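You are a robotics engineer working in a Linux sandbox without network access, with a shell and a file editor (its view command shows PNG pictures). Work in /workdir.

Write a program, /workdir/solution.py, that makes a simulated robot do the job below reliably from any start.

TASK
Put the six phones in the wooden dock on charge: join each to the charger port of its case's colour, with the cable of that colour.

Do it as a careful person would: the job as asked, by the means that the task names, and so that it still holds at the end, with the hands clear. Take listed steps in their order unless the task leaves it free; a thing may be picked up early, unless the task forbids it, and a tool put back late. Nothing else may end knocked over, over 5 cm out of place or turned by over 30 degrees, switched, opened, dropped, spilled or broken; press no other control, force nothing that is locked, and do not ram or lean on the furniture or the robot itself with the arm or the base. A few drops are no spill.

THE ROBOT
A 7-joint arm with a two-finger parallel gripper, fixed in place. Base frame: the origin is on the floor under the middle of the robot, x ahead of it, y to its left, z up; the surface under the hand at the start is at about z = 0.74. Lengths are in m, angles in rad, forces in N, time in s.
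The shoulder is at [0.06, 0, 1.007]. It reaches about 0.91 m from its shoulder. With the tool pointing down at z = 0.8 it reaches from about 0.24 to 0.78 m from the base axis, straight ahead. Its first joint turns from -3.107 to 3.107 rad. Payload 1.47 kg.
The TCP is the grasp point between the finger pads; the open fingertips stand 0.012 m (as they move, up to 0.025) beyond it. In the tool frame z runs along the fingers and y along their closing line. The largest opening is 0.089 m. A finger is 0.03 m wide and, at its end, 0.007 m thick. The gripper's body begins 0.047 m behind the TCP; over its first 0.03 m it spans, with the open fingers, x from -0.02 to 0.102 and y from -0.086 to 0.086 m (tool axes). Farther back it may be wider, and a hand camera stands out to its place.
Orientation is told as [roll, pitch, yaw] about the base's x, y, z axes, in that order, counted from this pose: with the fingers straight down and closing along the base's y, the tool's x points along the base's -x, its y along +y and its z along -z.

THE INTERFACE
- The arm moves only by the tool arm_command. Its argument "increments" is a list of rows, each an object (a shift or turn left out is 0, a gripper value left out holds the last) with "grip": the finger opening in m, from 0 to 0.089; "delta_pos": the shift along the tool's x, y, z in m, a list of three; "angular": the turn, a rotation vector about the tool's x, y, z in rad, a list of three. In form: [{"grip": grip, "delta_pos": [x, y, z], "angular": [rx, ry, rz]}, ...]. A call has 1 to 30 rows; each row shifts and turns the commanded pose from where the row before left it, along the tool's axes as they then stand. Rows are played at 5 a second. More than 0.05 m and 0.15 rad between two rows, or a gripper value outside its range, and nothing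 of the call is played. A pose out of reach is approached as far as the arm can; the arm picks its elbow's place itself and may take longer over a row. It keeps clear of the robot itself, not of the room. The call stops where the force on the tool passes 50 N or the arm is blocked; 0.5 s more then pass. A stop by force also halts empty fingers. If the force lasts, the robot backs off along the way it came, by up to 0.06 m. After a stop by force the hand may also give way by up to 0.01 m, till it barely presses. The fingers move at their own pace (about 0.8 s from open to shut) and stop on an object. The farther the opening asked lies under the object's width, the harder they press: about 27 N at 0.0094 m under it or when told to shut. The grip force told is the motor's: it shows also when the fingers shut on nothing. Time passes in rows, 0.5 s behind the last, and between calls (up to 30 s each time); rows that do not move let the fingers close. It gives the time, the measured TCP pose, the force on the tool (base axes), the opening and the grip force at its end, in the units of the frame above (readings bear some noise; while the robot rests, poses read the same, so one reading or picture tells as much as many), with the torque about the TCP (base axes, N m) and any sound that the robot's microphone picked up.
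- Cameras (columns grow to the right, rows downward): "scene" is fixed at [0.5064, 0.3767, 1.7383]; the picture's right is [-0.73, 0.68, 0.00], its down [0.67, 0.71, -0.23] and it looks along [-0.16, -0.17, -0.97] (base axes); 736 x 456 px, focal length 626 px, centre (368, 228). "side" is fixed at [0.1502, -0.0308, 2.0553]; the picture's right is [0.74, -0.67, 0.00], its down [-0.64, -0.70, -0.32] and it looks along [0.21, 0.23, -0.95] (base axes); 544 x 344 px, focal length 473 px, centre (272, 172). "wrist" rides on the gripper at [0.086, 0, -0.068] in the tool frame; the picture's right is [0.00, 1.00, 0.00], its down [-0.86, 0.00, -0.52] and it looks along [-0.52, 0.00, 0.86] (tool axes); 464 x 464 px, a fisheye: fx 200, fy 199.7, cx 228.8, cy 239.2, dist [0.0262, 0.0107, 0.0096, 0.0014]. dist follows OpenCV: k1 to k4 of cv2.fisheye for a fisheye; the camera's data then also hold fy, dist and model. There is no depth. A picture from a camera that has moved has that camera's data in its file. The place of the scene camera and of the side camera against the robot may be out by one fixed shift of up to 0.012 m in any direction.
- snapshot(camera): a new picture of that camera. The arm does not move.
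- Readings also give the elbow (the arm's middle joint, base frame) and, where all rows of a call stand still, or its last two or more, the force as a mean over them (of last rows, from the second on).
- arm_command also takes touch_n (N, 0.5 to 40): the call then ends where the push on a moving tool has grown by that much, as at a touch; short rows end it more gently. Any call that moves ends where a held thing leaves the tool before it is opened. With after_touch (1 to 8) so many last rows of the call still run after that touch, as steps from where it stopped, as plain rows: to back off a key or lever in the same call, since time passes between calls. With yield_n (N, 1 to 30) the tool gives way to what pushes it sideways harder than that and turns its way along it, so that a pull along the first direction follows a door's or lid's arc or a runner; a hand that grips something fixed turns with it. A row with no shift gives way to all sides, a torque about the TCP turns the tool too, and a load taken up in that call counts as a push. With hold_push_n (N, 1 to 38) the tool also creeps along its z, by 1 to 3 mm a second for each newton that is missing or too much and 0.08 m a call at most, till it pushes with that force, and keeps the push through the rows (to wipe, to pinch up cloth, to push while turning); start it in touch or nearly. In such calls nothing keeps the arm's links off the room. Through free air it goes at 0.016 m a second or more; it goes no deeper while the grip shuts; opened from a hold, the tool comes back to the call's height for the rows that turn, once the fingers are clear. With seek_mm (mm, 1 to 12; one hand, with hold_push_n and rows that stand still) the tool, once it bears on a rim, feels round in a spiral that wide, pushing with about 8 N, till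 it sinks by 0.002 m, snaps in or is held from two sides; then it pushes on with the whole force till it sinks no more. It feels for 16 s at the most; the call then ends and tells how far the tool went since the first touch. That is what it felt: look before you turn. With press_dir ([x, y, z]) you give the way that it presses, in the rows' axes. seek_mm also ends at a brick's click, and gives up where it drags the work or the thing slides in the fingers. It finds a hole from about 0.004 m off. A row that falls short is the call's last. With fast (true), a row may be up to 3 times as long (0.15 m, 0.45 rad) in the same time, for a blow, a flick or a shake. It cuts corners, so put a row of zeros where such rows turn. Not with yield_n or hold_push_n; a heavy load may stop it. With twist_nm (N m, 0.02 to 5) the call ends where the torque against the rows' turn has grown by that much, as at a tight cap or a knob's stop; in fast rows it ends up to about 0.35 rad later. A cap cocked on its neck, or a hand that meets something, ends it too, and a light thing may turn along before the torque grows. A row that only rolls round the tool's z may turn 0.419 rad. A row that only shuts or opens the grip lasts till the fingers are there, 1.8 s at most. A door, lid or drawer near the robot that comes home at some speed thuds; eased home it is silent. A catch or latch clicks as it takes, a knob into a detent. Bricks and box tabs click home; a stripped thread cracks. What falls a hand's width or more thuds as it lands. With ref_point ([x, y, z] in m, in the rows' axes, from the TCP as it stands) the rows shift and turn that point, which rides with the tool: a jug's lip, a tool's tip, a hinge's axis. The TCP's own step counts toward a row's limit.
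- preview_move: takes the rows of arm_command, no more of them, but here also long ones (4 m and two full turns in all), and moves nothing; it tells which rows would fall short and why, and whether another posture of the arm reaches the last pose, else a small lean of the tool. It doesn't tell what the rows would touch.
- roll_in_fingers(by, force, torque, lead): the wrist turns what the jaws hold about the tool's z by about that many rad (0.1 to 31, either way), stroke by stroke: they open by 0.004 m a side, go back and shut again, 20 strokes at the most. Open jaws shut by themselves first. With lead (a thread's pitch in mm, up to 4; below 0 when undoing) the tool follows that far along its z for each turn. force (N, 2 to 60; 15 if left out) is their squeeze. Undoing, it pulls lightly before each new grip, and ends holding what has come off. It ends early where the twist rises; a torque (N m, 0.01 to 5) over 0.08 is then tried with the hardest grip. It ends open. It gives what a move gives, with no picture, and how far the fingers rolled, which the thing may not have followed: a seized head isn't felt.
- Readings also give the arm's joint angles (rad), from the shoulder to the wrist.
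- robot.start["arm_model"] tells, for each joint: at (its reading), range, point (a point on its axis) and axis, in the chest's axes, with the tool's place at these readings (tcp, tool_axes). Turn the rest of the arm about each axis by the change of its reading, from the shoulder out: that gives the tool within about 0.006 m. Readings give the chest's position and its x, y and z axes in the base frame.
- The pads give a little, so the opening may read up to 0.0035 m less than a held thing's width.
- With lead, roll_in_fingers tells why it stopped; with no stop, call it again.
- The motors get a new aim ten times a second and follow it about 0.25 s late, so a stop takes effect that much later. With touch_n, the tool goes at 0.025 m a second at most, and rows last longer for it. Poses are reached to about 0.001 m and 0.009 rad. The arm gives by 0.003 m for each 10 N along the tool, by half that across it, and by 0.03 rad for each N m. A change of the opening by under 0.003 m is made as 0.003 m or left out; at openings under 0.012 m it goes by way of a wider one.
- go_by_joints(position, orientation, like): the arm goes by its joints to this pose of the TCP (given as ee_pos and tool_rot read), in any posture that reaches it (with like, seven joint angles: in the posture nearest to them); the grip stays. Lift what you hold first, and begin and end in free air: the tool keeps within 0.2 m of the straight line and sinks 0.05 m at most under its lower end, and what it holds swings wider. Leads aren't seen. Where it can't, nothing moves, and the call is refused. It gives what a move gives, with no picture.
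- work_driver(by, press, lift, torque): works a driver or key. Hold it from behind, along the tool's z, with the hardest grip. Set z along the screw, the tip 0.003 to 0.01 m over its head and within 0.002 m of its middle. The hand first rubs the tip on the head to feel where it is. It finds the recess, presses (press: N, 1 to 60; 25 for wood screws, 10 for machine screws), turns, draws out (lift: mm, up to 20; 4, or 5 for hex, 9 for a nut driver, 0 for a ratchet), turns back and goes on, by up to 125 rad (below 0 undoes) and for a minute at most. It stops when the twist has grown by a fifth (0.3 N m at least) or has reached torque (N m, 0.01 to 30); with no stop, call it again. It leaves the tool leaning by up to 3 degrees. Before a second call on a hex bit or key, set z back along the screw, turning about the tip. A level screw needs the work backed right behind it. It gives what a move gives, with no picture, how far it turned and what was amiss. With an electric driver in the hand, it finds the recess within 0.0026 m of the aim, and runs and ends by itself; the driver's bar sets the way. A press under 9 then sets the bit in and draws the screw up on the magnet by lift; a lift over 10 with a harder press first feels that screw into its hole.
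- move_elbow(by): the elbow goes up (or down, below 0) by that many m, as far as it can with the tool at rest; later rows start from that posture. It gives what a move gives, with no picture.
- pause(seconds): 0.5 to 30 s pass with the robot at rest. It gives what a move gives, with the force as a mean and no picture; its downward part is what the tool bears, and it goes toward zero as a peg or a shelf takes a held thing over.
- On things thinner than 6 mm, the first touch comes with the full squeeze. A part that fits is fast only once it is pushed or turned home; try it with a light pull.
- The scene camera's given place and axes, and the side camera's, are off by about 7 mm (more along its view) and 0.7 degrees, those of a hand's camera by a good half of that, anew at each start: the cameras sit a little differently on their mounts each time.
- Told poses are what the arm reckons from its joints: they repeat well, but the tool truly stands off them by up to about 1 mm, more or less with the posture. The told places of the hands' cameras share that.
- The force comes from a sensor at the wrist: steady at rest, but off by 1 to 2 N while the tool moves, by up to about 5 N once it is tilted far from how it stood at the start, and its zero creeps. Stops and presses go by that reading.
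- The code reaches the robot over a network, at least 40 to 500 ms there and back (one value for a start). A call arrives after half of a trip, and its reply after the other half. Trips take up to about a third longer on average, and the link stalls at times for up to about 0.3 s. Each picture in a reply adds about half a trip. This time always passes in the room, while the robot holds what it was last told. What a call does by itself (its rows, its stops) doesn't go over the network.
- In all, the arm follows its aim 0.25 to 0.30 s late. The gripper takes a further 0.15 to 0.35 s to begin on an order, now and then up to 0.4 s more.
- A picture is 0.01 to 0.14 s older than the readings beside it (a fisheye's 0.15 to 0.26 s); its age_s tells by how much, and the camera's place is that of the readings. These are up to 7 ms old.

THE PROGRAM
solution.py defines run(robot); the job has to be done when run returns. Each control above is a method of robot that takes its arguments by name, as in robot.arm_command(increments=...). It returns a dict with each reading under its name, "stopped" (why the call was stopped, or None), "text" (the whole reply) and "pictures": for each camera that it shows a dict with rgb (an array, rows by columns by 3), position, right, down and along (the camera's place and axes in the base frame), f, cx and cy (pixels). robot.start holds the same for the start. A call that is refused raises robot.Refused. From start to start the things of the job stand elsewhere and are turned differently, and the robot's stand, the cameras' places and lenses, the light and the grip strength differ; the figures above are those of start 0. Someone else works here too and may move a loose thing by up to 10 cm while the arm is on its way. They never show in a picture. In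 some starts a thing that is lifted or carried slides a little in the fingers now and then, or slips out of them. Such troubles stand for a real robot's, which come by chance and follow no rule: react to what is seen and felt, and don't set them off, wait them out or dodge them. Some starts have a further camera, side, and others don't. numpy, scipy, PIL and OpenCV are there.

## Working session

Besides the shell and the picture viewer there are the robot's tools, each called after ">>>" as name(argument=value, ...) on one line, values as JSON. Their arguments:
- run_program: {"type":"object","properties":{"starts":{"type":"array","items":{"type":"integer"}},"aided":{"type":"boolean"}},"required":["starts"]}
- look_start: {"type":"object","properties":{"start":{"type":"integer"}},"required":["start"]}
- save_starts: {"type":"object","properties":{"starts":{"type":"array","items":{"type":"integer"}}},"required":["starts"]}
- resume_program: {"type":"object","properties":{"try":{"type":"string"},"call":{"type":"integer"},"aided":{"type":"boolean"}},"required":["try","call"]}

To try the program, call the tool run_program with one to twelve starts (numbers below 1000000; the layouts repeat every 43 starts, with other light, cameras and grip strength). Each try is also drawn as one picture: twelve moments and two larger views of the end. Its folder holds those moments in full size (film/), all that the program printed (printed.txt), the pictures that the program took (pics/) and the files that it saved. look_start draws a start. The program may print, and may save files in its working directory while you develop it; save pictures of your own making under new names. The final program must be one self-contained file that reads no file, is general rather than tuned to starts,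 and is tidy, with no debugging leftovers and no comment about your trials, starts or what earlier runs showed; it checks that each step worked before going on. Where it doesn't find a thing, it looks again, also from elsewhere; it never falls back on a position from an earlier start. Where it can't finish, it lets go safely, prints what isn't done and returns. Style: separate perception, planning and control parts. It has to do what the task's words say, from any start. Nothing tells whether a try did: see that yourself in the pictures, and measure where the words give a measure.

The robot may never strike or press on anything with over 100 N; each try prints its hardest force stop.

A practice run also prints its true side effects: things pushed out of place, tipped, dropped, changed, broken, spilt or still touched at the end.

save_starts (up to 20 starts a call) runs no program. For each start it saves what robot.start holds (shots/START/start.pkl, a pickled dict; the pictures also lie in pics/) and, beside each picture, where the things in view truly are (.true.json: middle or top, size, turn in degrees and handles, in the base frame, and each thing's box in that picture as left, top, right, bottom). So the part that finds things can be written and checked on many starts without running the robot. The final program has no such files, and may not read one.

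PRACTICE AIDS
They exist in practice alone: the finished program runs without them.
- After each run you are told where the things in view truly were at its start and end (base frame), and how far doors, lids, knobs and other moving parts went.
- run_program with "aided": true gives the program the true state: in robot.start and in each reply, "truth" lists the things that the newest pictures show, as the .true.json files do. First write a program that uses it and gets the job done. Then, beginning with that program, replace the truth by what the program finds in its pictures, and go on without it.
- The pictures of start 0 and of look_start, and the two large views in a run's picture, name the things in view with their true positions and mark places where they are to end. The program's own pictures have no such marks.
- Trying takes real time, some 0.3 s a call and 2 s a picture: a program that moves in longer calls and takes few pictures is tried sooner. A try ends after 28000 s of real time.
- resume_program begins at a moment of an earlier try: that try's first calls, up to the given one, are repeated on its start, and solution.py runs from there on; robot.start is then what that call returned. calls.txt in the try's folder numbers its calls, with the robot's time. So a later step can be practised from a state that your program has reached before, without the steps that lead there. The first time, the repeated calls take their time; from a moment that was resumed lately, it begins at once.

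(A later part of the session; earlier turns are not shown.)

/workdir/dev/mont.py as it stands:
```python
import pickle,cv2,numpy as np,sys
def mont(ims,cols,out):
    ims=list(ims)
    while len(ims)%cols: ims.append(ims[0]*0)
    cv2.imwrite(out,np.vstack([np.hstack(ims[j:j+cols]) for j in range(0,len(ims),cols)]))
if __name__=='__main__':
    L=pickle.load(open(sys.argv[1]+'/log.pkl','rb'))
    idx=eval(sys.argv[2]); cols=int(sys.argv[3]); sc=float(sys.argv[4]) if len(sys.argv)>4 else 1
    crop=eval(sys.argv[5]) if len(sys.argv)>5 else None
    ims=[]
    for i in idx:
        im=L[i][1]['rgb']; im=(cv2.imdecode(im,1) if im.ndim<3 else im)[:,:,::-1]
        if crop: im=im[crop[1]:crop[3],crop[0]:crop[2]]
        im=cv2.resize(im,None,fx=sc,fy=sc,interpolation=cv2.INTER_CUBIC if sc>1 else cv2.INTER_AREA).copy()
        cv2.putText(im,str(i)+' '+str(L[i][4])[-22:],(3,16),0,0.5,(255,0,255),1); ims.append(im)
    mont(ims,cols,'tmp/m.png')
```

>>> run_program(starts=[0,1,2,4,6,8,9,11,12,13,14,15], aided=true)

```text
start 0: the program ran to its end; ended at 1586 s after 1111 calls; force stops 0; side effects: none; picture: runs/017_start0/film.png
truly, at the start (base frame, m): green usb cable middle [0.272, 0.44, 0.742]; green wide plug middle [0.277, 0.523, 0.744], turned -18.0 degrees; green narrow plug middle [0.318, 0.51, 0.744], turned -18.0 degrees; black usb cable middle [0.266, 0.354, 0.742]; black wide plug middle [0.336, 0.399, 0.744], turned -72.0 degrees; black narrow plug middle [0.349, 0.357, 0.744], turned -72.0 degrees; red usb cable middle [0.371, 0.288, 0.742]; red wide plug middle [0.441, 0.333, 0.744], turned -73.0 degrees; red narrow plug middle [0.454, 0.291, 0.744], turned -73.0 degrees; white usb cable middle [0.416, 0.169, 0.742];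 white wide plug middle [0.461, 0.239, 0.744], turned -48.0 degrees; white narrow plug middle [0.49, 0.207, 0.744], turned -48.0 degrees; yellow usb cable middle [0.535, 0.177, 0.742]; yellow wide plug middle [0.541, 0.26, 0.744], turned -19.0 degrees; yellow narrow plug middle [0.583, 0.246, 0.744], turned -19.0 degrees; blue usb cable middle [0.583, 0.067, 0.742]
truly, at the end (base frame, m): green usb cable middle [0.458, 0.322, 0.764]; green wide plug middle [0.479, 0.394, 0.762], turned -45.0 degrees; green narrow plug middle [0.515, 0.377, 0.8], turned -47.0 degrees; black usb cable middle [0.655, 0.134, 0.764]; black wide plug middle [0.67, 0.203, 0.761], turned -45.0 degrees; black narrow plug middle [0.723, 0.193, 0.797], turned -45.0 degrees; red usb cable middle [0.336, 0.452, 0.763]; red wide plug middle [0.351, 0.521, 0.761], turned -45.0 degrees; red narrow plug middle [0.405, 0.511, 0.796], turned -45.0 degrees; white usb cable middle [0.59, 0.197, 0.769]; white wide plug middle [0.606, 0.266, 0.762], turned -45.0 degrees; white narrow plug middle [0.66, 0.256, 0.797], turned -45.0 degrees; yellow usb cable middle [0.398, 0.388, 0.769]; yellow wide plug middle [0.415, 0.457, 0.762], turned -45.0 degrees; yellow narrow plug middle [0.468, 0.447, 0.797], turned -45.0 degrees; blue usb cable middle [0.526, 0.261, 0.765]
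Not done: these plugs are not in: green narrow.

start 1: the program ran to its end; ended at 1416 s after 998 calls; force stops 0; side effects: none; picture: runs/017_start1/film.png
truly, at the start (base frame, m): green usb cable middle [0.394, 0.079, 0.742]; green wide plug middle [0.453, 0.132, 0.744], turned -56.0 degrees; green narrow plug middle [0.478, 0.095, 0.744], turned -56.0 degrees; black usb cable middle [0.29, -0.02, 0.742]; black wide plug middle [0.353, 0.034, 0.744], turned -65.0 degrees; black narrow plug middle [0.372, -0.005, 0.744], turned -65.0 degrees; red usb cable middle [0.391, -0.04, 0.742]; red wide plug middle [0.475, -0.024, 0.744], turned -100.0 degrees; red narrow plug middle [0.468, -0.068, 0.744], turned -100.0 degrees; white usb cable middle [0.315, -0.196, 0.742]; white wide plug middle [0.379, -0.143, 0.744], turned -65.0 degrees; white narrow plug middle [0.398, -0.183, 0.744], turned -65.0 degrees; yellow usb cable middle [0.307, -0.286, 0.742]; yellow wide plug middle [0.377, -0.24, 0.744], turned -72.0 degrees; yellow narrow plug middle [0.391, -0.281, 0.744], turned -72.0 degrees; blue usb cable middle [0.393, -0.344, 0.742]
truly, at the end (base frame, m): green usb cable middle [0.436, -0.039, 0.751]; green wide plug middle [0.517, -0.06, 0.761], turned -90.0 degrees; green narrow plug middle [0.48, -0.097, 0.747], turned -106.0 degrees; black usb cable middle [0.457, -0.368, 0.765]; black wide plug middle [0.517, -0.33, 0.761], turned -90.0 degrees; black narrow plug middle [0.547, -0.376, 0.797], turned -90.0 degrees; red usb cable middle [0.458, 0.077, 0.769]; red wide plug middle [0.517, 0.12, 0.762], turned -90.0 degrees; red narrow plug middle [0.547, 0.075, 0.797], turned -90.0 degrees; white usb cable middle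 [0.456, -0.277, 0.768]; white wide plug middle [0.517, -0.24, 0.762], turned -90.0 degrees; white narrow plug middle [0.547, -0.285, 0.797], turned -90.0 degrees; yellow usb cable middle [0.461, -0.01, 0.761]; yellow wide plug middle [0.517, 0.03, 0.762], turned -90.0 degrees; yellow narrow plug middle [0.548, -0.015, 0.796], turned -90.0 degrees; blue usb cable middle [0.455, -0.186, 0.768]
Not done: these plugs are not in: green narrow.

start 2: the program ran to its end; ended at 936 s after 692 calls; force stops 0; side effects: none; picture: runs/017_start2/film.png
truly, at the start (base frame, m): green usb cable middle [0.194, 0.395, 0.742]; green wide plug middle [0.204, 0.477, 0.744], turned -22.0 degrees; green narrow plug middle [0.245, 0.461, 0.744], turned -22.0 degrees; black usb cable middle [0.293, 0.336, 0.743]; black wide plug middle [0.282, 0.418, 0.744], turned -7.0 degrees; black narrow plug middle [0.325, 0.414, 0.744], turned -7.0 degrees; red usb cable middle [0.324, 0.303, 0.743]; red wide plug middle [0.382, 0.367, 0.745], turned -57.0 degrees; red narrow plug middle [0.403, 0.328, 0.744], turned -57.0 degrees; white usb cable middle [0.439, 0.278, 0.742]; white wide plug middle [0.467, 0.357, 0.744], turned -35.0 degrees; white narrow plug middle [0.503, 0.332, 0.744], turned -35.0 degrees; yellow usb cable middle [0.503, 0.21, 0.742]; yellow wide plug middle [0.551, 0.28, 0.744], turned -50.0 degrees; yellow narrow plug middle [0.579, 0.246, 0.744], turned -50.0 degrees; blue usb cable middle [0.548, 0.063, 0.742]
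truly, at the end (base frame, m): green usb cable middle [0.426, 0.36, 0.761]; green wide plug middle [0.443, 0.429, 0.761], turned -45.0 degrees; green narrow plug middle [0.494, 0.416, 0.795], turned -45.0 degrees; black usb cable middle [0.619, 0.17, 0.762]; black wide plug middle [0.634, 0.238, 0.762], turned -45.0 degrees; black narrow plug middle [0.688, 0.228, 0.795], turned -45.0 degrees; red usb cable middle [0.3, 0.487, 0.768]; red wide plug middle [0.316, 0.557, 0.762], turned -45.0 degrees; red narrow plug middle [0.37, 0.546, 0.797], turned -44.0 degrees; white usb cable middle [0.554, 0.232, 0.768]; white wide plug middle [0.571, 0.302, 0.762], turned -45.0 degrees; white narrow plug middle [0.623, 0.29, 0.797], turned -44.0 degrees; yellow usb cable middle [0.363, 0.423, 0.769]; yellow wide plug middle [0.379, 0.493, 0.762], turned -45.0 degrees; yellow narrow plug middle [0.433, 0.482, 0.797], turned -45.0 degrees; blue usb cable middle [0.491, 0.297, 0.764]
All six phones are on charge.

start 4: the program ran to its end; ended at 788 s after 581 calls; force stops 0; side effects: none; picture: runs/017_start4/film.png
truly, at the start (base frame, m): green usb cable middle [0.268, 0.427, 0.742]; green wide plug middle [0.338, 0.472, 0.744], turned -72.0 degrees; green narrow plug middle [0.352, 0.43, 0.744], turned -72.0 degrees; black usb cable middle [0.4, 0.34, 0.742]; black wide plug middle [0.411, 0.423, 0.744], turned -23.0 degrees; black narrow plug middle [0.452, 0.406, 0.744], turned -23.0 degrees; red usb cable middle [0.496, 0.268, 0.742]; red wide plug middle [0.507, 0.349, 0.744], turned -19.0 degrees; red narrow plug middle [0.549, 0.335, 0.744], turned -19.0 degrees; white usb cable middle [0.508, 0.183, 0.742]; white wide plug middle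 [0.53, 0.263, 0.744], turned -31.0 degrees; white narrow plug middle [0.568, 0.241, 0.744], turned -31.0 degrees; yellow usb cable middle [0.503, 0.091, 0.742]; yellow wide plug middle [0.557, 0.155, 0.744], turned -55.0 degrees; yellow narrow plug middle [0.583, 0.119, 0.744], turned -55.0 degrees; blue usb cable middle [0.668, 0.104, 0.742]
truly, at the end (base frame, m): green usb cable middle [0.534, 0.325, 0.762]; green wide plug middle [0.549, 0.394, 0.761], turned -45.0 degrees; green narrow plug middle [0.603, 0.383, 0.795], turned -45.0 degrees; black usb cable middle [0.724, 0.134, 0.767]; black wide plug middle [0.74, 0.203, 0.762], turned -45.0 degrees; black narrow plug middle [0.794, 0.192, 0.797], turned -45.0 degrees; red usb cable middle [0.402, 0.455, 0.768]; red wide plug middle [0.422, 0.521, 0.763], turned -45.0 degrees; red narrow plug middle [0.476, 0.511, 0.797], turned -45.0 degrees; white usb cable middle [0.66, 0.197, 0.768]; white wide plug middle [0.677, 0.266, 0.762], turned -45.0 degrees; white narrow plug middle [0.73, 0.256, 0.797], turned -45.0 degrees; yellow usb cable middle [0.469, 0.388, 0.768]; yellow wide plug middle [0.485, 0.457, 0.762], turned -45.0 degrees; yellow narrow plug middle [0.539, 0.447, 0.797], turned -45.0 degrees; blue usb cable middle [0.595, 0.261, 0.77]
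All six phones are on charge.

start 6: the program ran to its end; ended at 966 s after 566 calls; force stops 0; side effects: none; picture: runs/017_start6/film.png
truly, at the start (base frame, m): green usb cable middle [0.172, 0.457, 0.742]; green wide plug middle [0.236, 0.51, 0.744], turned -65.0 degrees; green narrow plug middle [0.255, 0.471, 0.744], turned -65.0 degrees; black usb cable middle [0.283, 0.35, 0.742]; black wide plug middle [0.3, 0.432, 0.744], turned -27.0 degrees; black narrow plug middle [0.339, 0.412, 0.744], turned -27.0 degrees; red usb cable middle [0.406, 0.352, 0.742]; red wide plug middle [0.436, 0.43, 0.744], turned -37.0 degrees; red narrow plug middle [0.472, 0.403, 0.744], turned -37.0 degrees; white usb cable middle [0.467, 0.284, 0.742]; white wide plug middle [0.501, 0.36, 0.744], turned -40.0 degrees; white narrow plug middle [0.535, 0.332, 0.744], turned -40.0 degrees; yellow usb cable middle [0.532, 0.192, 0.744]; yellow wide plug middle [0.55, 0.277, 0.744], turned -26.0 degrees; yellow narrow plug middle [0.592, 0.249, 0.745], turned -28.0 degrees; blue usb cable middle [0.576, 0.187, 0.742]
truly, at the end (base frame, m): green usb cable middle [0.463, 0.396, 0.766]; green wide plug middle [0.478, 0.465, 0.761], turned -45.0 degrees; green narrow plug middle [0.533, 0.454, 0.797], turned -45.0 degrees; black usb cable middle [0.655, 0.205, 0.763]; black wide plug middle [0.67, 0.273, 0.762], turned -45.0 degrees; black narrow plug middle [0.724, 0.263, 0.795], turned -45.0 degrees; red usb cable middle [0.335, 0.523, 0.769]; red wide plug middle [0.351, 0.592, 0.762], turned -45.0 degrees; red narrow plug middle [0.405, 0.582, 0.797], turned -45.0 degrees; white usb cable middle [0.59, 0.268, 0.765]; white wide plug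 middle [0.606, 0.337, 0.761], turned -45.0 degrees; white narrow plug middle [0.66, 0.326, 0.796], turned -45.0 degrees; yellow usb cable middle [0.399, 0.459, 0.768]; yellow wide plug middle [0.415, 0.528, 0.762], turned -45.0 degrees; yellow narrow plug middle [0.469, 0.518, 0.797], turned -45.0 degrees; blue usb cable middle [0.526, 0.332, 0.767]
All six phones are on charge.

start 8: the program ran to its end; ended at 1009 s after 640 calls; force stops 0; side effects: none; picture: runs/017_start8/film.png
truly, at the start (base frame, m): green usb cable middle [0.198, 0.378, 0.742]; green wide plug middle [0.275, 0.409, 0.744], turned -83.0 degrees; green narrow plug middle [0.28, 0.365, 0.744], turned -83.0 degrees; black usb cable middle [0.388, 0.312, 0.742]; black wide plug middle [0.43, 0.384, 0.744], turned -46.0 degrees; black narrow plug middle [0.461, 0.352, 0.744], turned -46.0 degrees; red usb cable middle [0.397, 0.242, 0.742]; red wide plug middle [0.467, 0.289, 0.744], turned -72.0 degrees; red narrow plug middle [0.481, 0.247, 0.744], turned -72.0 degrees; white usb cable middle [0.474, 0.157, 0.742]; white wide plug middle [0.527, 0.221, 0.744], turned -55.0 degrees; white narrow plug middle [0.553, 0.185, 0.744], turned -55.0 degrees; yellow usb cable middle [0.512, 0.048, 0.742]; yellow wide plug middle [0.56, 0.117, 0.744], turned -50.0 degrees; yellow narrow plug middle [0.588, 0.083, 0.744], turned -50.0 degrees; blue usb cable middle [0.751, 0.01, 0.742]
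truly, at the end (base frame, m): green usb cable middle [0.499, 0.289, 0.763]; green wide plug middle [0.514, 0.358, 0.761], turned -45.0 degrees; green narrow plug middle [0.568, 0.348, 0.796], turned -45.0 degrees; black usb cable middle [0.689, 0.098, 0.766]; black wide plug middle [0.705, 0.167, 0.762], turned -45.0 degrees; black narrow plug middle [0.758, 0.156, 0.797], turned -44.0 degrees; red usb cable middle [0.371, 0.417, 0.764]; red wide plug middle [0.387, 0.486, 0.762], turned -45.0 degrees; red narrow plug middle [0.44, 0.476, 0.796], turned -45.0 degrees; white usb cable middle [0.625, 0.162, 0.766]; white wide plug middle [0.641, 0.231, 0.762], turned -45.0 degrees; white narrow plug middle [0.695, 0.22, 0.796], turned -45.0 degrees; yellow usb cable middle [0.434, 0.353, 0.768]; yellow wide plug middle [0.45, 0.422, 0.762], turned -45.0 degrees; yellow narrow plug middle [0.504, 0.412, 0.797], turned -45.0 degrees; blue usb cable middle [0.559, 0.225, 0.769]
All six phones are on charge.

start 9: the program ran to its end; ended at 823 s after 579 calls; force stops 0; side effects: none; picture: runs/017_start9/film.png
truly, at the start (base frame, m): green usb cable middle [0.424, 0.25, 0.742]; green wide plug middle [0.504, 0.226, 0.744], turned -122.0 degrees; green narrow plug middle [0.481, 0.189, 0.744], turned -122.0 degrees; black usb cable middle [0.395, 0.052, 0.743]; black wide plug middle [0.459, 0.107, 0.744], turned -64.0 degrees; black narrow plug middle [0.476, 0.068, 0.745], turned -63.0 degrees; red usb cable middle [0.417, 0.009, 0.743]; red wide plug middle [0.5, 0.015, 0.744], turned -102.0 degrees; red narrow plug middle [0.491, -0.028, 0.744], turned -102.0 degrees; white usb cable middle [0.364, -0.134, 0.742]; white wide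 plug middle [0.443, -0.108, 0.744], turned -87.0 degrees; white narrow plug middle [0.445, -0.152, 0.744], turned -87.0 degrees; yellow usb cable middle [0.436, -0.23, 0.742]; yellow wide plug middle [0.519, -0.218, 0.744], turned -97.0 degrees; yellow narrow plug middle [0.514, -0.262, 0.744], turned -97.0 degrees; blue usb cable middle [0.484, -0.353, 0.742]
truly, at the end (base frame, m): green usb cable middle [0.508, -0.047, 0.763]; green wide plug middle [0.567, -0.01, 0.761], turned -90.0 degrees; green narrow plug middle [0.598, -0.055, 0.796], turned -90.0 degrees; black usb cable middle [0.509, -0.318, 0.764]; black wide plug middle [0.567, -0.28, 0.762], turned -90.0 degrees; black narrow plug middle [0.598, -0.325, 0.797], turned -90.0 degrees; red usb cable middle [0.507, 0.133, 0.766]; red wide plug middle [0.567, 0.17, 0.762], turned -90.0 degrees; red narrow plug middle [0.598, 0.125, 0.796], turned -90.0 degrees; white usb cable middle [0.506, -0.227, 0.769]; white wide plug middle [0.567, -0.19, 0.762], turned -90.0 degrees; white narrow plug middle [0.597, -0.235, 0.797], turned -89.0 degrees; yellow usb cable middle [0.506, 0.043, 0.768]; yellow wide plug middle [0.567, 0.08, 0.762], turned -90.0 degrees; yellow narrow plug middle [0.597, 0.035, 0.797], turned -90.0 degrees; blue usb cable middle [0.506, -0.137, 0.768]
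All six phones are on charge.

start 11: the program ran to its end; ended at 965 s after 557 calls; force stops 0; side effects: none; picture: runs/017_start11/film.png
truly, at the start (base frame, m): green usb cable middle [0.209, 0.389, 0.742]; green wide plug middle [0.272, 0.444, 0.744], turned -64.0 degrees; green narrow plug middle [0.291, 0.404, 0.744], turned -64.0 degrees; black usb cable middle [0.38, 0.396, 0.742]; black wide plug middle [0.405, 0.475, 0.744], turned -32.0 degrees; black narrow plug middle [0.442, 0.452, 0.744], turned -32.0 degrees; red usb cable middle [0.4, 0.311, 0.743]; red wide plug middle [0.438, 0.384, 0.744], turned -44.0 degrees; red narrow plug middle [0.47, 0.357, 0.744], turned -44.0 degrees; white usb cable middle [0.443, 0.27, 0.743]; white wide plug middle [0.524, 0.294, 0.744], turned -87.0 degrees; white narrow plug middle [0.523, 0.255, 0.744], turned -84.0 degrees; yellow usb cable middle [0.597, 0.176, 0.742]; yellow wide plug middle [0.606, 0.258, 0.744], turned -23.0 degrees; yellow narrow plug middle [0.648, 0.244, 0.744], turned -22.0 degrees; blue usb cable middle [0.62, 0.135, 0.744]
truly, at the end (base frame, m): green usb cable middle [0.498, 0.36, 0.766]; green wide plug middle [0.514, 0.429, 0.761], turned -45.0 degrees; green narrow plug middle [0.568, 0.419, 0.797], turned -45.0 degrees; black usb cable middle [0.689, 0.169, 0.767]; black wide plug middle [0.705, 0.238, 0.762], turned -45.0 degrees; black narrow plug middle [0.759, 0.228, 0.797], turned -45.0 degrees; red usb cable middle [0.369, 0.487, 0.769]; red wide plug middle [0.387, 0.557, 0.762], turned -45.0 degrees; red narrow plug middle [0.439, 0.546, 0.797], turned -45.0 degrees; white usb cable middle [0.625, 0.233, 0.767]; white wide plug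 middle [0.641, 0.301, 0.762], turned -46.0 degrees; white narrow plug middle [0.695, 0.292, 0.797], turned -45.0 degrees; yellow usb cable middle [0.434, 0.424, 0.768]; yellow wide plug middle [0.45, 0.493, 0.762], turned -45.0 degrees; yellow narrow plug middle [0.504, 0.483, 0.797], turned -45.0 degrees; blue usb cable middle [0.56, 0.296, 0.769]
All six phones are on charge.

start 12: the program ran to its end; ended at 1352 s after 868 calls; force stops 0; side effects: none; picture: runs/017_start12/film.png
truly, at the start (base frame, m): green usb cable middle [0.278, 0.358, 0.742]; green wide plug middle [0.287, 0.441, 0.744], turned -22.0 degrees; green narrow plug middle [0.328, 0.425, 0.744], turned -22.0 degrees; black usb cable middle [0.269, 0.204, 0.742]; black wide plug middle [0.3, 0.281, 0.744], turned -37.0 degrees; black narrow plug middle [0.335, 0.255, 0.744], turned -37.0 degrees; red usb cable middle [0.381, 0.191, 0.742]; red wide plug middle [0.42, 0.265, 0.744], turned -44.0 degrees; red narrow plug middle [0.452, 0.235, 0.744], turned -44.0 degrees; white usb cable middle [0.491, 0.118, 0.742]; white wide plug middle [0.507, 0.2, 0.744], turned -26.0 degrees; white narrow plug middle [0.546, 0.18, 0.744], turned -26.0 degrees; yellow usb cable middle [0.515, 0.016, 0.742]; yellow wide plug middle [0.555, 0.09, 0.744], turned -44.0 degrees; yellow narrow plug middle [0.587, 0.059, 0.744], turned -44.0 degrees; blue usb cable middle [0.64, -0.038, 0.742]
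truly, at the end (base frame, m): green usb cable middle [0.465, 0.254, 0.762]; green wide plug middle [0.479, 0.323, 0.761], turned -45.0 degrees; green narrow plug middle [0.532, 0.313, 0.795], turned -45.0 degrees; black usb cable middle [0.655, 0.064, 0.761]; black wide plug middle [0.67, 0.132, 0.762], turned -45.0 degrees; black narrow plug middle [0.724, 0.121, 0.795], turned -44.0 degrees; red usb cable middle [0.335, 0.381, 0.768]; red wide plug middle [0.352, 0.45, 0.762], turned -45.0 degrees; red narrow plug middle [0.405, 0.44, 0.795], turned -44.0 degrees; white usb cable middle [0.59, 0.127, 0.768]; white wide plug middle [0.606, 0.196, 0.762], turned -45.0 degrees; white narrow plug middle [0.66, 0.185, 0.797], turned -45.0 degrees; yellow usb cable middle [0.399, 0.317, 0.766]; yellow wide plug middle [0.415, 0.387, 0.761], turned -45.0 degrees; yellow narrow plug middle [0.469, 0.375, 0.797], turned -44.0 degrees; blue usb cable middle [0.521, -0.077, 0.742]
Not done: these plugs are not in: blue wide, blue narrow.

start 13: the program ran to its end; ended at 937 s after 654 calls; force stops 0; side effects: none; picture: runs/017_start13/film.png
truly, at the start (base frame, m): green usb cable middle [0.337, 0.11, 0.742]; green wide plug middle [0.413, 0.143, 0.744], turned -82.0 degrees; green narrow plug middle [0.42, 0.1, 0.744], turned -82.0 degrees; black usb cable middle [0.337, 0.02, 0.742]; black wide plug middle [0.415, 0.05, 0.744], turned -84.0 degrees; black narrow plug middle [0.419, 0.007, 0.744], turned -84.0 degrees; red usb cable middle [0.345, -0.051, 0.742]; red wide plug middle [0.427, -0.038, 0.744], turned -97.0 degrees; red narrow plug middle [0.422, -0.081, 0.744], turned -97.0 degrees; white usb cable middle [0.403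, -0.13, 0.742]; white wide plug middle [0.486, -0.14, 0.744], turned -112.0 degrees; white narrow plug middle [0.469, -0.181, 0.744], turned -112.0 degrees; yellow usb cable middle [0.369, -0.229, 0.742]; yellow wide plug middle [0.451, -0.249, 0.744], turned -119.0 degrees; yellow narrow plug middle [0.43, -0.287, 0.744], turned -119.0 degrees; blue usb cable middle [0.348, -0.442, 0.742]
truly, at the end (base frame, m): green usb cable middle [0.458, -0.097, 0.762]; green wide plug middle [0.517, -0.06, 0.762], turned -90.0 degrees; green narrow plug middle [0.548, -0.105, 0.795], turned -90.0 degrees; black usb cable middle [0.457, -0.367, 0.765]; black wide plug middle [0.517, -0.33, 0.762], turned -90.0 degrees; black narrow plug middle [0.547, -0.375, 0.796], turned -89.0 degrees; red usb cable middle [0.456, 0.083, 0.766]; red wide plug middle [0.517, 0.121, 0.761], turned -91.0 degrees; red narrow plug middle [0.547, 0.075, 0.797], turned -89.0 degrees; white usb cable middle [0.457, -0.277, 0.768]; white wide plug middle [0.517, -0.24, 0.762], turned -90.0 degrees; white narrow plug middle [0.548, -0.285, 0.797], turned -90.0 degrees; yellow usb cable middle [0.457, -0.007, 0.766]; yellow wide plug middle [0.517, 0.03, 0.762], turned -90.0 degrees; yellow narrow plug middle [0.547, -0.015, 0.796], turned -90.0 degrees; blue usb cable middle [0.457, -0.187, 0.767]
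All six phones are on charge.

start 14: the program ran to its end; ended at 1386 s after 862 calls; force stops 0; side effects: none; picture: runs/017_start14/film.png
truly, at the start (base frame, m): green usb cable middle [0.446, 0.145, 0.742]; green wide plug middle [0.517, 0.188, 0.744], turned -74.0 degrees; green narrow plug middle [0.53, 0.146, 0.744], turned -73.0 degrees; black usb cable middle [0.346, 0.016, 0.742]; black wide plug middle [0.429, 0.015, 0.744], turned -106.0 degrees; black narrow plug middle [0.418, -0.027, 0.744], turned -106.0 degrees; red usb cable middle [0.46, -0.114, 0.742]; red wide plug middle [0.52, -0.104, 0.744], turned -65.0 degrees; red narrow plug middle [0.539, -0.144, 0.744], turned -65.0 degrees; white usb cable middle [0.349, -0.146, 0.742]; white wide plug middle [0.431, -0.129, 0.744], turned -93.0 degrees; white narrow plug middle [0.429, -0.173, 0.744], turned -93.0 degrees; yellow usb cable middle [0.441, -0.283, 0.742]; yellow wide plug middle [0.521, -0.258, 0.744], turned -88.0 degrees; yellow narrow plug middle [0.523, -0.301, 0.744], turned -88.0 degrees; blue usb cable middle [0.366, -0.296, 0.743]
truly, at the end (base frame, m): green usb cable middle [0.508, -0.098, 0.761]; green wide plug middle [0.567, -0.06, 0.761], turned -90.0 degrees; green narrow plug middle [0.598, -0.105, 0.795], turned -90.0 degrees; black usb cable middle [0.508, -0.369, 0.763]; black wide plug middle [0.567, -0.33, 0.76], turned -89.0 degrees; black narrow plug middle [0.598, -0.375, 0.796], turned -90.0 degrees; red usb cable middle [0.515, 0.125, 0.773]; red wide plug middle [0.566, 0.12, 0.762], turned -88.0 degrees; red narrow plug middle [0.598, 0.075, 0.797], turned -90.0 degrees; white usb cable middle [0.506, -0.277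, 0.768]; white wide plug middle [0.567, -0.24, 0.762], turned -90.0 degrees; white narrow plug middle [0.597, -0.285, 0.797], turned -90.0 degrees; yellow usb cable middle [0.506, -0.007, 0.766]; yellow wide plug middle [0.567, 0.03, 0.762], turned -90.0 degrees; yellow narrow plug middle [0.596, -0.015, 0.797], turned -90.0 degrees; blue usb cable middle [0.507, -0.187, 0.767]
Not done: these plugs are not in: red wide.

start 15: the program ran to its end; ended at 178 s after 102 calls; force stops 0; side effects: none; picture: runs/017_start15/film.png
truly, at the start (base frame, m): green usb cable middle [0.309, 0.317, 0.742]; green wide plug middle [0.306, 0.401, 0.744], turned -13.0 degrees; green narrow plug middle [0.349, 0.391, 0.744], turned -13.0 degrees; black usb cable middle [0.249, 0.246, 0.743]; black wide plug middle [0.304, 0.308, 0.745], turned -57.0 degrees; black narrow plug middle [0.329, 0.271, 0.744], turned -57.0 degrees; red usb cable middle [0.39, 0.221, 0.742]; red wide plug middle [0.404, 0.303, 0.744], turned -25.0 degrees; red narrow plug middle [0.443, 0.285, 0.744], turned -25.0 degrees; white usb cable middle [0.493, 0.113, 0.742]; white wide plug middle [0.491, 0.196, 0.744], turned -14.0 degrees; white narrow plug middle [0.534, 0.186, 0.744], turned -14.0 degrees; yellow usb cable middle [0.497, -0.006, 0.742]; yellow wide plug middle [0.526, 0.072, 0.744], turned -36.0 degrees; yellow narrow plug middle [0.562, 0.047, 0.744], turned -36.0 degrees; blue usb cable middle [0.699, -0.019, 0.742]
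truly, at the end (base frame, m): green usb cable middle [0.309, 0.317, 0.742]; green wide plug middle [0.306, 0.401, 0.744], turned -13.0 degrees; green narrow plug middle [0.349, 0.391, 0.744], turned -13.0 degrees; black usb cable middle [0.249, 0.246, 0.743]; black wide plug middle [0.304, 0.308, 0.745], turned -57.0 degrees; black narrow plug middle [0.329, 0.271, 0.744], turned -57.0 degrees; red usb cable middle [0.39, 0.221, 0.742]; red wide plug middle [0.404, 0.303, 0.744], turned -25.0 degrees; red narrow plug middle [0.443, 0.285, 0.744], turned -25.0 degrees; white usb cable middle [0.493, 0.113, 0.742]; white wide plug middle [0.491, 0.196, 0.744], turned -14.0 degrees; white narrow plug middle [0.534, 0.186, 0.744], turned -14.0 degrees; yellow usb cable middle [0.497, -0.006, 0.742]; yellow wide plug middle [0.526, 0.072, 0.744], turned -36.0 degrees; yellow narrow plug middle [0.562, 0.047, 0.744], turned -36.0 degrees; blue usb cable middle [0.699, -0.019, 0.742]
Not done: the charger was not found.
```

```bash
cd /workdir; cat > dev/sm.py <<'EOF'
import sys,re
# one line per step
for run in sys.argv[1:]:
    print('==',run); out=''
    for l in open(f'/workdir/runs/{run}/log.txt'):
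        l=l.strip()
        if l.startswith('STEP'): w=l.split(); out+=f'\n{n} {w[1]} {w[2]} {w[3][0]}:'
        elif l.startswith('#'):
            n=l.split()[0]
            if 'left the tool' in l: out+=f' SLIP({n} {l.split()[1].split("/")[-1]})'
            elif 'as much as was asked' in l: out+=f' T({l.split()[1].split("/")[-1]})'
            elif 'passed its limit' in l or 'blocked' in l: out+=f' FORCE({n})'
            elif 'out of reach' in l: out+=' reach'
            m=re.search(r"heard: ([^']*)",l)
            if m and m[1]!='snap': out+=f' <{m[1]}>'
        elif l.startswith('plug '):
            m=re.match(r'plug \w+ (\w)\w+ \[(.*)\] h (\S+) p (\S+) r (\S+) (\S+)',l); p=[round(float(x)) for x in m[2].split()]
            out+=f' | {m[1]}{p} h{m[3]} p{m[4]} r{m[5]} {m[6]}'.replace(', ',',')
        elif l.startswith('press'): w=l.split(); out+=f' {w[1][0].upper()}{float(w[2]):.0f}/{w[3]}'
        elif l.startswith(('take failed','no plug','shove')): out+=' !'+l
        elif l.startswith('seat'):
            w=l.split()
            if float(w[3])>2.5 or float(w[4])<0.8: out+=f' seat({w[1]} {w[2][0]} {w[3]} {w[4]})'
    print(out.strip())
EOF
python3 dev/sm.py 017_start{0,1,12,14}; grep -E '^(dock|calib)' runs/017_start15/log.txt | cut -c1-150 | head -12
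```

```text
== 017_start0
#31 park black w: | w[-110,-75,6] h-28 p4 r5 0.98
#64 join red w: | w[-83,-195,5] h-28 p-0 r-7 0.98 H8/7.5 | n[-32,-50,5] h-5 p4 r-3 0.98 H9/5.6
#136 join yellow w: | w[-64,-319,5] h25 p1 r1 0.95 H10/7.1 | n[-31,-143,6] h-4 p7 r-2 0.95 H8/5.2
#209 join green w: | w[-65,53,5] h26 p0 r5 0.98 H9/8.0 | n[-33,-233,4] h-8 p3 r-0 0.97 H8/5.7
#281 join white w: | w[-135,-276,5] h-3 p1 r-6 0.98 H9/8.8 | n[-30,-411,4] h-4 p1 r-2 0.97 S12/0.3 H8/5.9
#365 join blue w: | w[-94,-452,4] h8 p1 r0 0.98 H7/6.9 | n[-31,-321,4] h-4 p3 r-0 0.98 H8/4.9
#437 join black w: | w[-176,-70,6] h-7 p-2 r3 0.98 H9/8.6 | n[-30,-500,4] h-2 p2 r-0 0.97 S15/0.5 S11/0.3 S15/0.3 S13/0.3 S15/0.3 S15/0.4 S15/0.4 H10/6.1 seat(black n 3.0 1.72) seat(black w 46.5 1.18) seat(blue n 4.0 1.13) seat(green n 4.5 0.88) seat(green w 44.5 0.36) seat(red n 4.0 1.31) seat(red w 49.0 0.67) S23/1.1 !shove stopped 0.9 I24/2.0 !shove inside 2.1 I11/8.7 !shove inside 10.9 S24/1.0 !shove stopped 1.7 I27/1.4 !shove inside 2.4 I23/1.3 !shove inside 1.0
#750 redo green w: <pop> H11/8.2 !no plug
#795 redo green w: <pop> H20/8.5 !no plug
#842 redo green w: <pop> H11/8.2 !no plug
#888 redo green w: <pop> H9/6.9 !no plug
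#932 redo green w: <pop> H11/8.3 !no plug seat(black w 43.5 1.05) seat(green w 26.0 0.46) seat(red n 3.5 1.16) seat(red w 45.0 0.71) S19/0.8 !shove stopped 0.7 S25/0.8 !shove stopped 1.8 S25/1.0 !shove stopped 2.3 S22/0.8 !shove stopped 1.4
== 017_start1
#31 join green w: | w[-77,11,5] h33 p1 r3 0.97 S14/0.3 S13/0.8 I24/6.7 F-0/0.0 !shove free 13.9
#115 park yellow w: | w[-154,-360,5] h18 p1 r2 0.97
#148 join white w: | w[-151,-263,6] h24 p2 r5 0.99 H10/8.4 | n[-31,-410,5] h-4 p3 r-7 0.98 H8/4.6
#220 join blue w: | w[-56,-448,5] h-4 p1 r-6 0.98 H12/7.6 | n[-31,-320,4] h-4 p3 r-1 0.98 H8/4.7
#291 join black w: | w[-178,-86,5] h25 p3 r1 0.98 H9/7.1 | n[-32,-496,4] h-3 p1 r-14 0.97 H8/5.9
#364 park yellow w: | w[-151,41,6] h-7 p2 r-3 0.97
#399 join green w: | w[-26,-183,6] h-6 p3 r-6 0.97 !take failed 0.0184
#424 park green n: | n[-65,-222,5] h-47 p-4 r2 0.97
#457 join red w: | w[-56,-144,5] h-10 p1 r-0 0.97 H8/7.3 | n[-26,-48,4] h-5 p3 r-1 0.97 H8/5.3
#528 join green w: | w[-110,-204,5] h40 p3 r2 0.96 H10/6.9 | n[-48,-212,6] h-17 p-7 r8 0.98 !take failed 0.0143
#588 join green n: | n[-48,-213,6] h-18 p-8 r7 0.98 !take failed 0.0143
#613 join yellow w: | w[-176,-38,6] h-8 p-3 r-3 0.96 H8/7.2 | n[-34,-124,7] h-2 p-7 r2 0.93 H9/6.0
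#684 redo green w: <pop> H10/7.8 | n[-51,-214,5] h-12 p-4 r11 0.98 !take failed 0.0149
#739 join green n: | n[-51,-214,5] h-12 p-2 r10 0.98 !take failed 0.0149
#764 redo green w: <pop> H10/8.1 | n[-51,-214,5] h-13 p-4 r10 0.98 !take failed 0.0149
#820 join green n: | n[-50,-214,6] h-14 p-4 r12 0.98 !take failed 0.0149
#846 redo green w: <pop> H10/7.5 | n[-51,-214,5] h-13 p-3 r8 0.98 !take failed 0.0149
#901 join green n: | n[-51,-216,6] h-15 p-4 r9 0.98 !take failed 0.0149 seat(black w 45.0 1.09) seat(green w 29.0 0.37) S21/0.9 !shove stopped 1.4 S23/1.0 !shove stopped 1.6
== 017_start12
#31 join yellow w: | w[-125,-399,5] h0 p1 r1 0.98 H9/7.2 | n[-31,-140,6] h-6 p8 r-2 0.94 H7/5.0
#101 park black w: | w[-169,-84,5] h7 p2 r3 0.95
#134 join black w: | w[-176,-109,5] h-6 p0 r8 0.95 H12/8.3 | n[-28,-496,5] h-1 p0 r15 0.88 !take failed 0.0208
#190 join black n: | n[-28,-496,5] h-2 p2 r19 0.86 H8/5.3
#228 join red w: | w[-96,-180,5] h1 p1 r2 0.98 H10/8.4 | n[-31,-50,6] h-4 p6 r-3 0.98 H8/5.6
#299 join green w: | w[-66,38,5] h23 p-1 r3 0.98 H10/8.4 | n[-32,-232,5] h-0 p6 r-0 0.98 H8/5.4
#370 join white w: | w[-80,-288,6] h19 p-1 r3 0.97 H11/7.8 | n[-30,-411,6] h-5 p2 r3 0.97 S14/0.6 H8/4.5
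#450 join blue w: | w[-75,-528,5] h-0 p1 r13 0.91 !take failed 0.026
#475 join blue w: | w[-74,-528,5] h-0 p1 r14 0.95 !take failed 0.026
#499 park blue n: | n[-73,-571,4] h0 p1 r19 0.95 T(lay_down)
#532 join blue w: | w[-192,-497,5] h150 p-1 r5 0.74 T(take) !take failed 0.026
#556 join blue w: | w[-192,-492,5] h-22 p2 r-8 0.86 T(take) !take failed 0.0256
#580 park blue n: | n[-183,-514,4] h3 p2 r3 0.9 T(take) !take failed 0.022
#604 join blue w: | w[-192,-492,5] h-21 p2 r-7 0.86 T(take) !take failed 0.0256
#628 park blue n: | n[-183,-514,5] h3 p2 r4 0.9 T(take) !take failed 0.0212
#653 join blue w: | w[-192,-492,6] h-21 p3 r-8 0.85 T(take) !take failed 0.0256
#679 park blue n: | n[-183,-514,4] h3 p1 r4 0.9 T(take) !take failed 0.022
#705 park blue n: | n[-183,-514,4] h4 p2 r2 0.91 T(take) !take failed 0.0216 seat(black w 47.5 1.05) seat(black n 7.0 1.2) seat(green w 46.0 0.4) seat(green n 4.0 0.71) seat(red w 1.5 0.65) seat(red n 4.0 1.15) S23/1.0 !shove stopped 0.7 I23/1.2 !shove inside 0.3 S25/1.1 !shove stopped 0.8 I25/1.8 !shove inside 1.2 I25/1.4 !shove inside 1.0
== 017_start14
#31 join black w: | w[-151,-105,5] h-16 p-1 r-1 0.97 H12/7.3 | n[-29,-500,4] h-5 p1 r-1 0.97 S12/0.5 S12/0.2 S16/0.4 S16/0.4 S12/0.3 S11/0.1 S12/0.3 H10/6.3
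#165 join red w: | w[-60,-225,4] h25 p-0 r2 0.98 H8/7.0 | n[-25,-34,4] h17 p3 r1 0.97 H9/6.3
#238 join yellow w: | w[-60,-378,4] h2 p1 r0 0.96 H10/8.1 | n[-33,-142,4] h-4 p4 r-1 0.95 H8/3.9
#309 park blue w: | w[-123,-395,5] h-22 p-0 r7 0.97
#342 join white w: | w[-149,-248,6] h-3 p1 r-14 0.98 H12/9.0 | n[-30,-410,5] h-3 p3 r-9 0.97 H8/4.7
#416 join blue w: | w[-176,-399,5] h-6 p-0 r5 0.97 H11/7.9 | n[-29,-320,4] h-3 p2 r-0 0.97 H9/6.6
#488 join green w: | w[-64,67,4] h17 p-0 r-4 0.96 H9/8.3 | n[-31,-231,4] h-1 p5 r-0 0.97 H8/4.8 seat(black w 46.0 1.06) seat(black n 4.0 1.59) seat(green w 44.5 0.37) seat(green n 4.5 0.85) seat(red w 36.0 0.98) S21/1.0 !shove stopped 0.7 S22/1.1 !shove stopped 1.8 S25/1.0 !shove stopped 0.8 I27/2.5 !shove inside 1.3 SLIP(#680 press) F0/0.0 !shove free -16.3
#695 join red w: !no plug
#710 join red w: !no plug
#725 join red w: !no plug
#740 join red w: !no plug
#755 join red w: !no plug seat(black w 43.0 1.15) seat(green w 40.5 0.38) seat(green n 4.0 0.81) S20/0.6 !shove stopped 0.9 I26/1.3 !shove inside 1.1 S24/1.2 !shove stopped 1.1
dock cost 0.3311951848515121
dock cost 0.2995852082743368
dock cost 0.3133768036401565
dock cost 0.30679334995027996
dock cost 0.8677258049278068
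dock cost 0.3310890024255875
calibrate 12 [ 6.96 32.31] [-0.     -0.0069  0.0037  0.0177 -0.0173 -0.0098  0.366   0.4674  0.7405  0.7822]
calibrate 10 [ 0.49 13.44] [-0.0056 -0.005   0.0078  0.015   0.0035  0.0013  0.3625  0.4663  0.7394  0.7816]
calibrate 12 [0.67 6.03] [-0.0044 -0.0137  0.0043 -0.0378 -0.0033 -0.0037  0.3624  0.4665  0.7394  0.783 ]
dock cost 0.34739396887078466
dock cost 0.28299161002674655
dock cost 0.2520562422206327
```

```bash
cd /workdir; python3 dev/sm.py 017_start{2,4,6,8,9,11,13} | grep -vE 'H[0-9]+/[0-9.]+ \| n\[[^ ]* h-?[0-9] p-?[0-9] r-?[0-9]+ 0.9[0-9] H[0-9]+/[0-9.]+$' | cut -c1-330; grep -h 'grip force' runs/017*/log.txt | awk '{print $3}' | sort -n | uniq -c | tr '\n' ' '; python3 dev/mont.py runs/017_start15 '[1,2,3,5,7,9]' 3 0.9
```

```text
== 017_start2
#31 park black w: | w[-135,-74,6] h38 p-2 r3 0.98
#64 park green w: | w[-149,23,5] h23 p2 r3 0.98
#97 park white w: | w[-47,-248,6] h11 p2 r-9 0.98
#491 join white w: | w[-176,-248,7] h-6 p-0 r11 0.98 H10/8.5 | n[-32,-411,5] h-5 p3 r-8 0.97 H8/4.5 seat(black w 47.5 1.07) seat(black n 4.0 2.13) seat(blue n 4.0 1.33) seat(green w 4.0 0.39) seat(green n 4.0 1.03) S22/0.7 !shove stopped 0.8 S25/1.1 !shove stopped 1.4 I28/1.8 !shove inside 1.4 I27/1.2 !shove inside 1.2 I25/1.3 !
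== 017_start4
#31 park red w: | w[-75,-183,5] h26 p-1 r6 0.97
#425 join yellow w: | w[-178,-354,5] h-9 p-1 r-2 0.97 H8/6.9 | n[-32,-141,5] h-4 p5 r-2 0.94 H8/6.2 seat(black w 49.0 1.29) seat(green w 51.0 0.38) seat(green n 4.0 0.7) I24/1.3 !shove inside 0.4 S24/0.9 !shove stopped 1.2 I26/1.3 !shove inside 1.9
== 017_start6
#387 join green w: | w[-153,24,4] h-20 p0 r1 0.97 H8/7.2 | n[-32,-230,4] h-5 p4 r-1 0.98 H8/6.1 seat(black n 4.0 1.69) seat(black w 46.5 1.23) seat(green n 4.0 0.95) seat(green w 49.0 0.45) seat(red w 1.0 0.75) I29/1.7 !shove inside 1.6 S26/1.1 !shove stopped 0.1 S28/0.8 !shove stopped 1.0 I28/1.7 !shove inside 1.0
== 017_start8
#31 join black w: | w[-54,-103,5] h-1 p1 r13 0.98 H9/7.8 | n[-29,-499,4] h-2 p0 r21 0.96 S13/0.1 S11/1.1 S14/0.3 S14/0.5 S13/0.2 S12/0.1 S15/0.2 H8/4.5
#381 join white w: | w[-100,-286,6] h-10 p-0 r11 0.98 H8/7.1 | n[-30,-410,6] h-5 p2 r-7 0.98 S12/0.2 H8/5.3
#462 join blue w: | w[-26,-543,5] h23 p1 r7 0.98 H8/7.4 | n[-31,-322,4] h-5 p4 r0 0.98 H8/5.0 seat(black w 47.5 1.06) seat(green w 50.5 0.35) seat(green n 4.0 0.93) seat(red w 0.0 0.77) seat(red n 4.0 1.37) S23/0.6 !shove stopped -0.8 I28/1.5 !shove inside 0.5 I28/1.6 !shove inside 1.0 I26/1.6 !shove inside 0.5
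== 017_start9
#176 join red w: | w[-115,-115,5] h-3 p1 r2 0.96 H12/7.9 | n[-30,-50,4] h-5 p3 r-3 0.97 S12/0.5 H9/5.6
#400 join blue w: | w[-16,-546,4] h-31 p0 r-10 0.97 H8/7.6 | n[-32,-321,4] h-5 p2 r0 0.97 H7/5.4 seat(black w 44.5 1.13) seat(green n 4.0 0.85) seat(green w 47.5 0.42) seat(red n 4.0 1.72) S21/0.5 !shove stopped 0.3 I25/1.6 !shove inside 1.9 S23/0.6 !shove stopped 0.6 S23/1.1 !shove stopped 1.5
== 017_start11
#31 park white w: | w[-101,-283,6] h-43 p-0 r7 0.98
#419 join white w: | w[-175,-307,7] h-6 p-2 r3 0.98 H8/7.6 | n[-30,-403,6] h1 p3 r-5 0.98 H10/6.4 seat(black w 49.0 0.99) seat(green w 47.5 0.33) seat(red w 0.5 0.7) S25/1.0 !shove stopped -1.1 S29/0.9 !shove stopped 0.9
== 017_start13
#31 park blue w: | w[-124,-504,5] h31 p0 r8 0.98
#135 park green w: | w[-117,23,6] h8 p1 r9 0.97 T(take)
#455 join green w: | w[-176,23,6] h-6 p-1 r9 0.97 H11/7.5 | n[-31,-230,4] h-6 p3 r-2 0.97 H8/5.3 seat(black w 49.0 1.11) seat(green w 48.5 0.4) seat(green n 4.0 0.79) seat(red w 46.0 0.53) S22/0.7 !shove stopped 0.7 S26/0.8 !shove stopped 0.8 I24/1.2 !shove inside 1.0 S21/0.7 !shove stopped 0.1
      1 25.4       3 25.5       3 25.7       1 25.8       1 25.9       1 26.0       1 26.1       1 26.3       1 26.5       2 26.6       2 26.7       1 26.8       3 26.9       2 27.0       3 27.1       1 27.2       5 27.3       2 27.4       8 27.5      10 27.6      18 27.7      15 27.8      16 27.9      11 28.0      17 28.1      12 28.2      11 28.3       6 28.4       3 28.5 
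```

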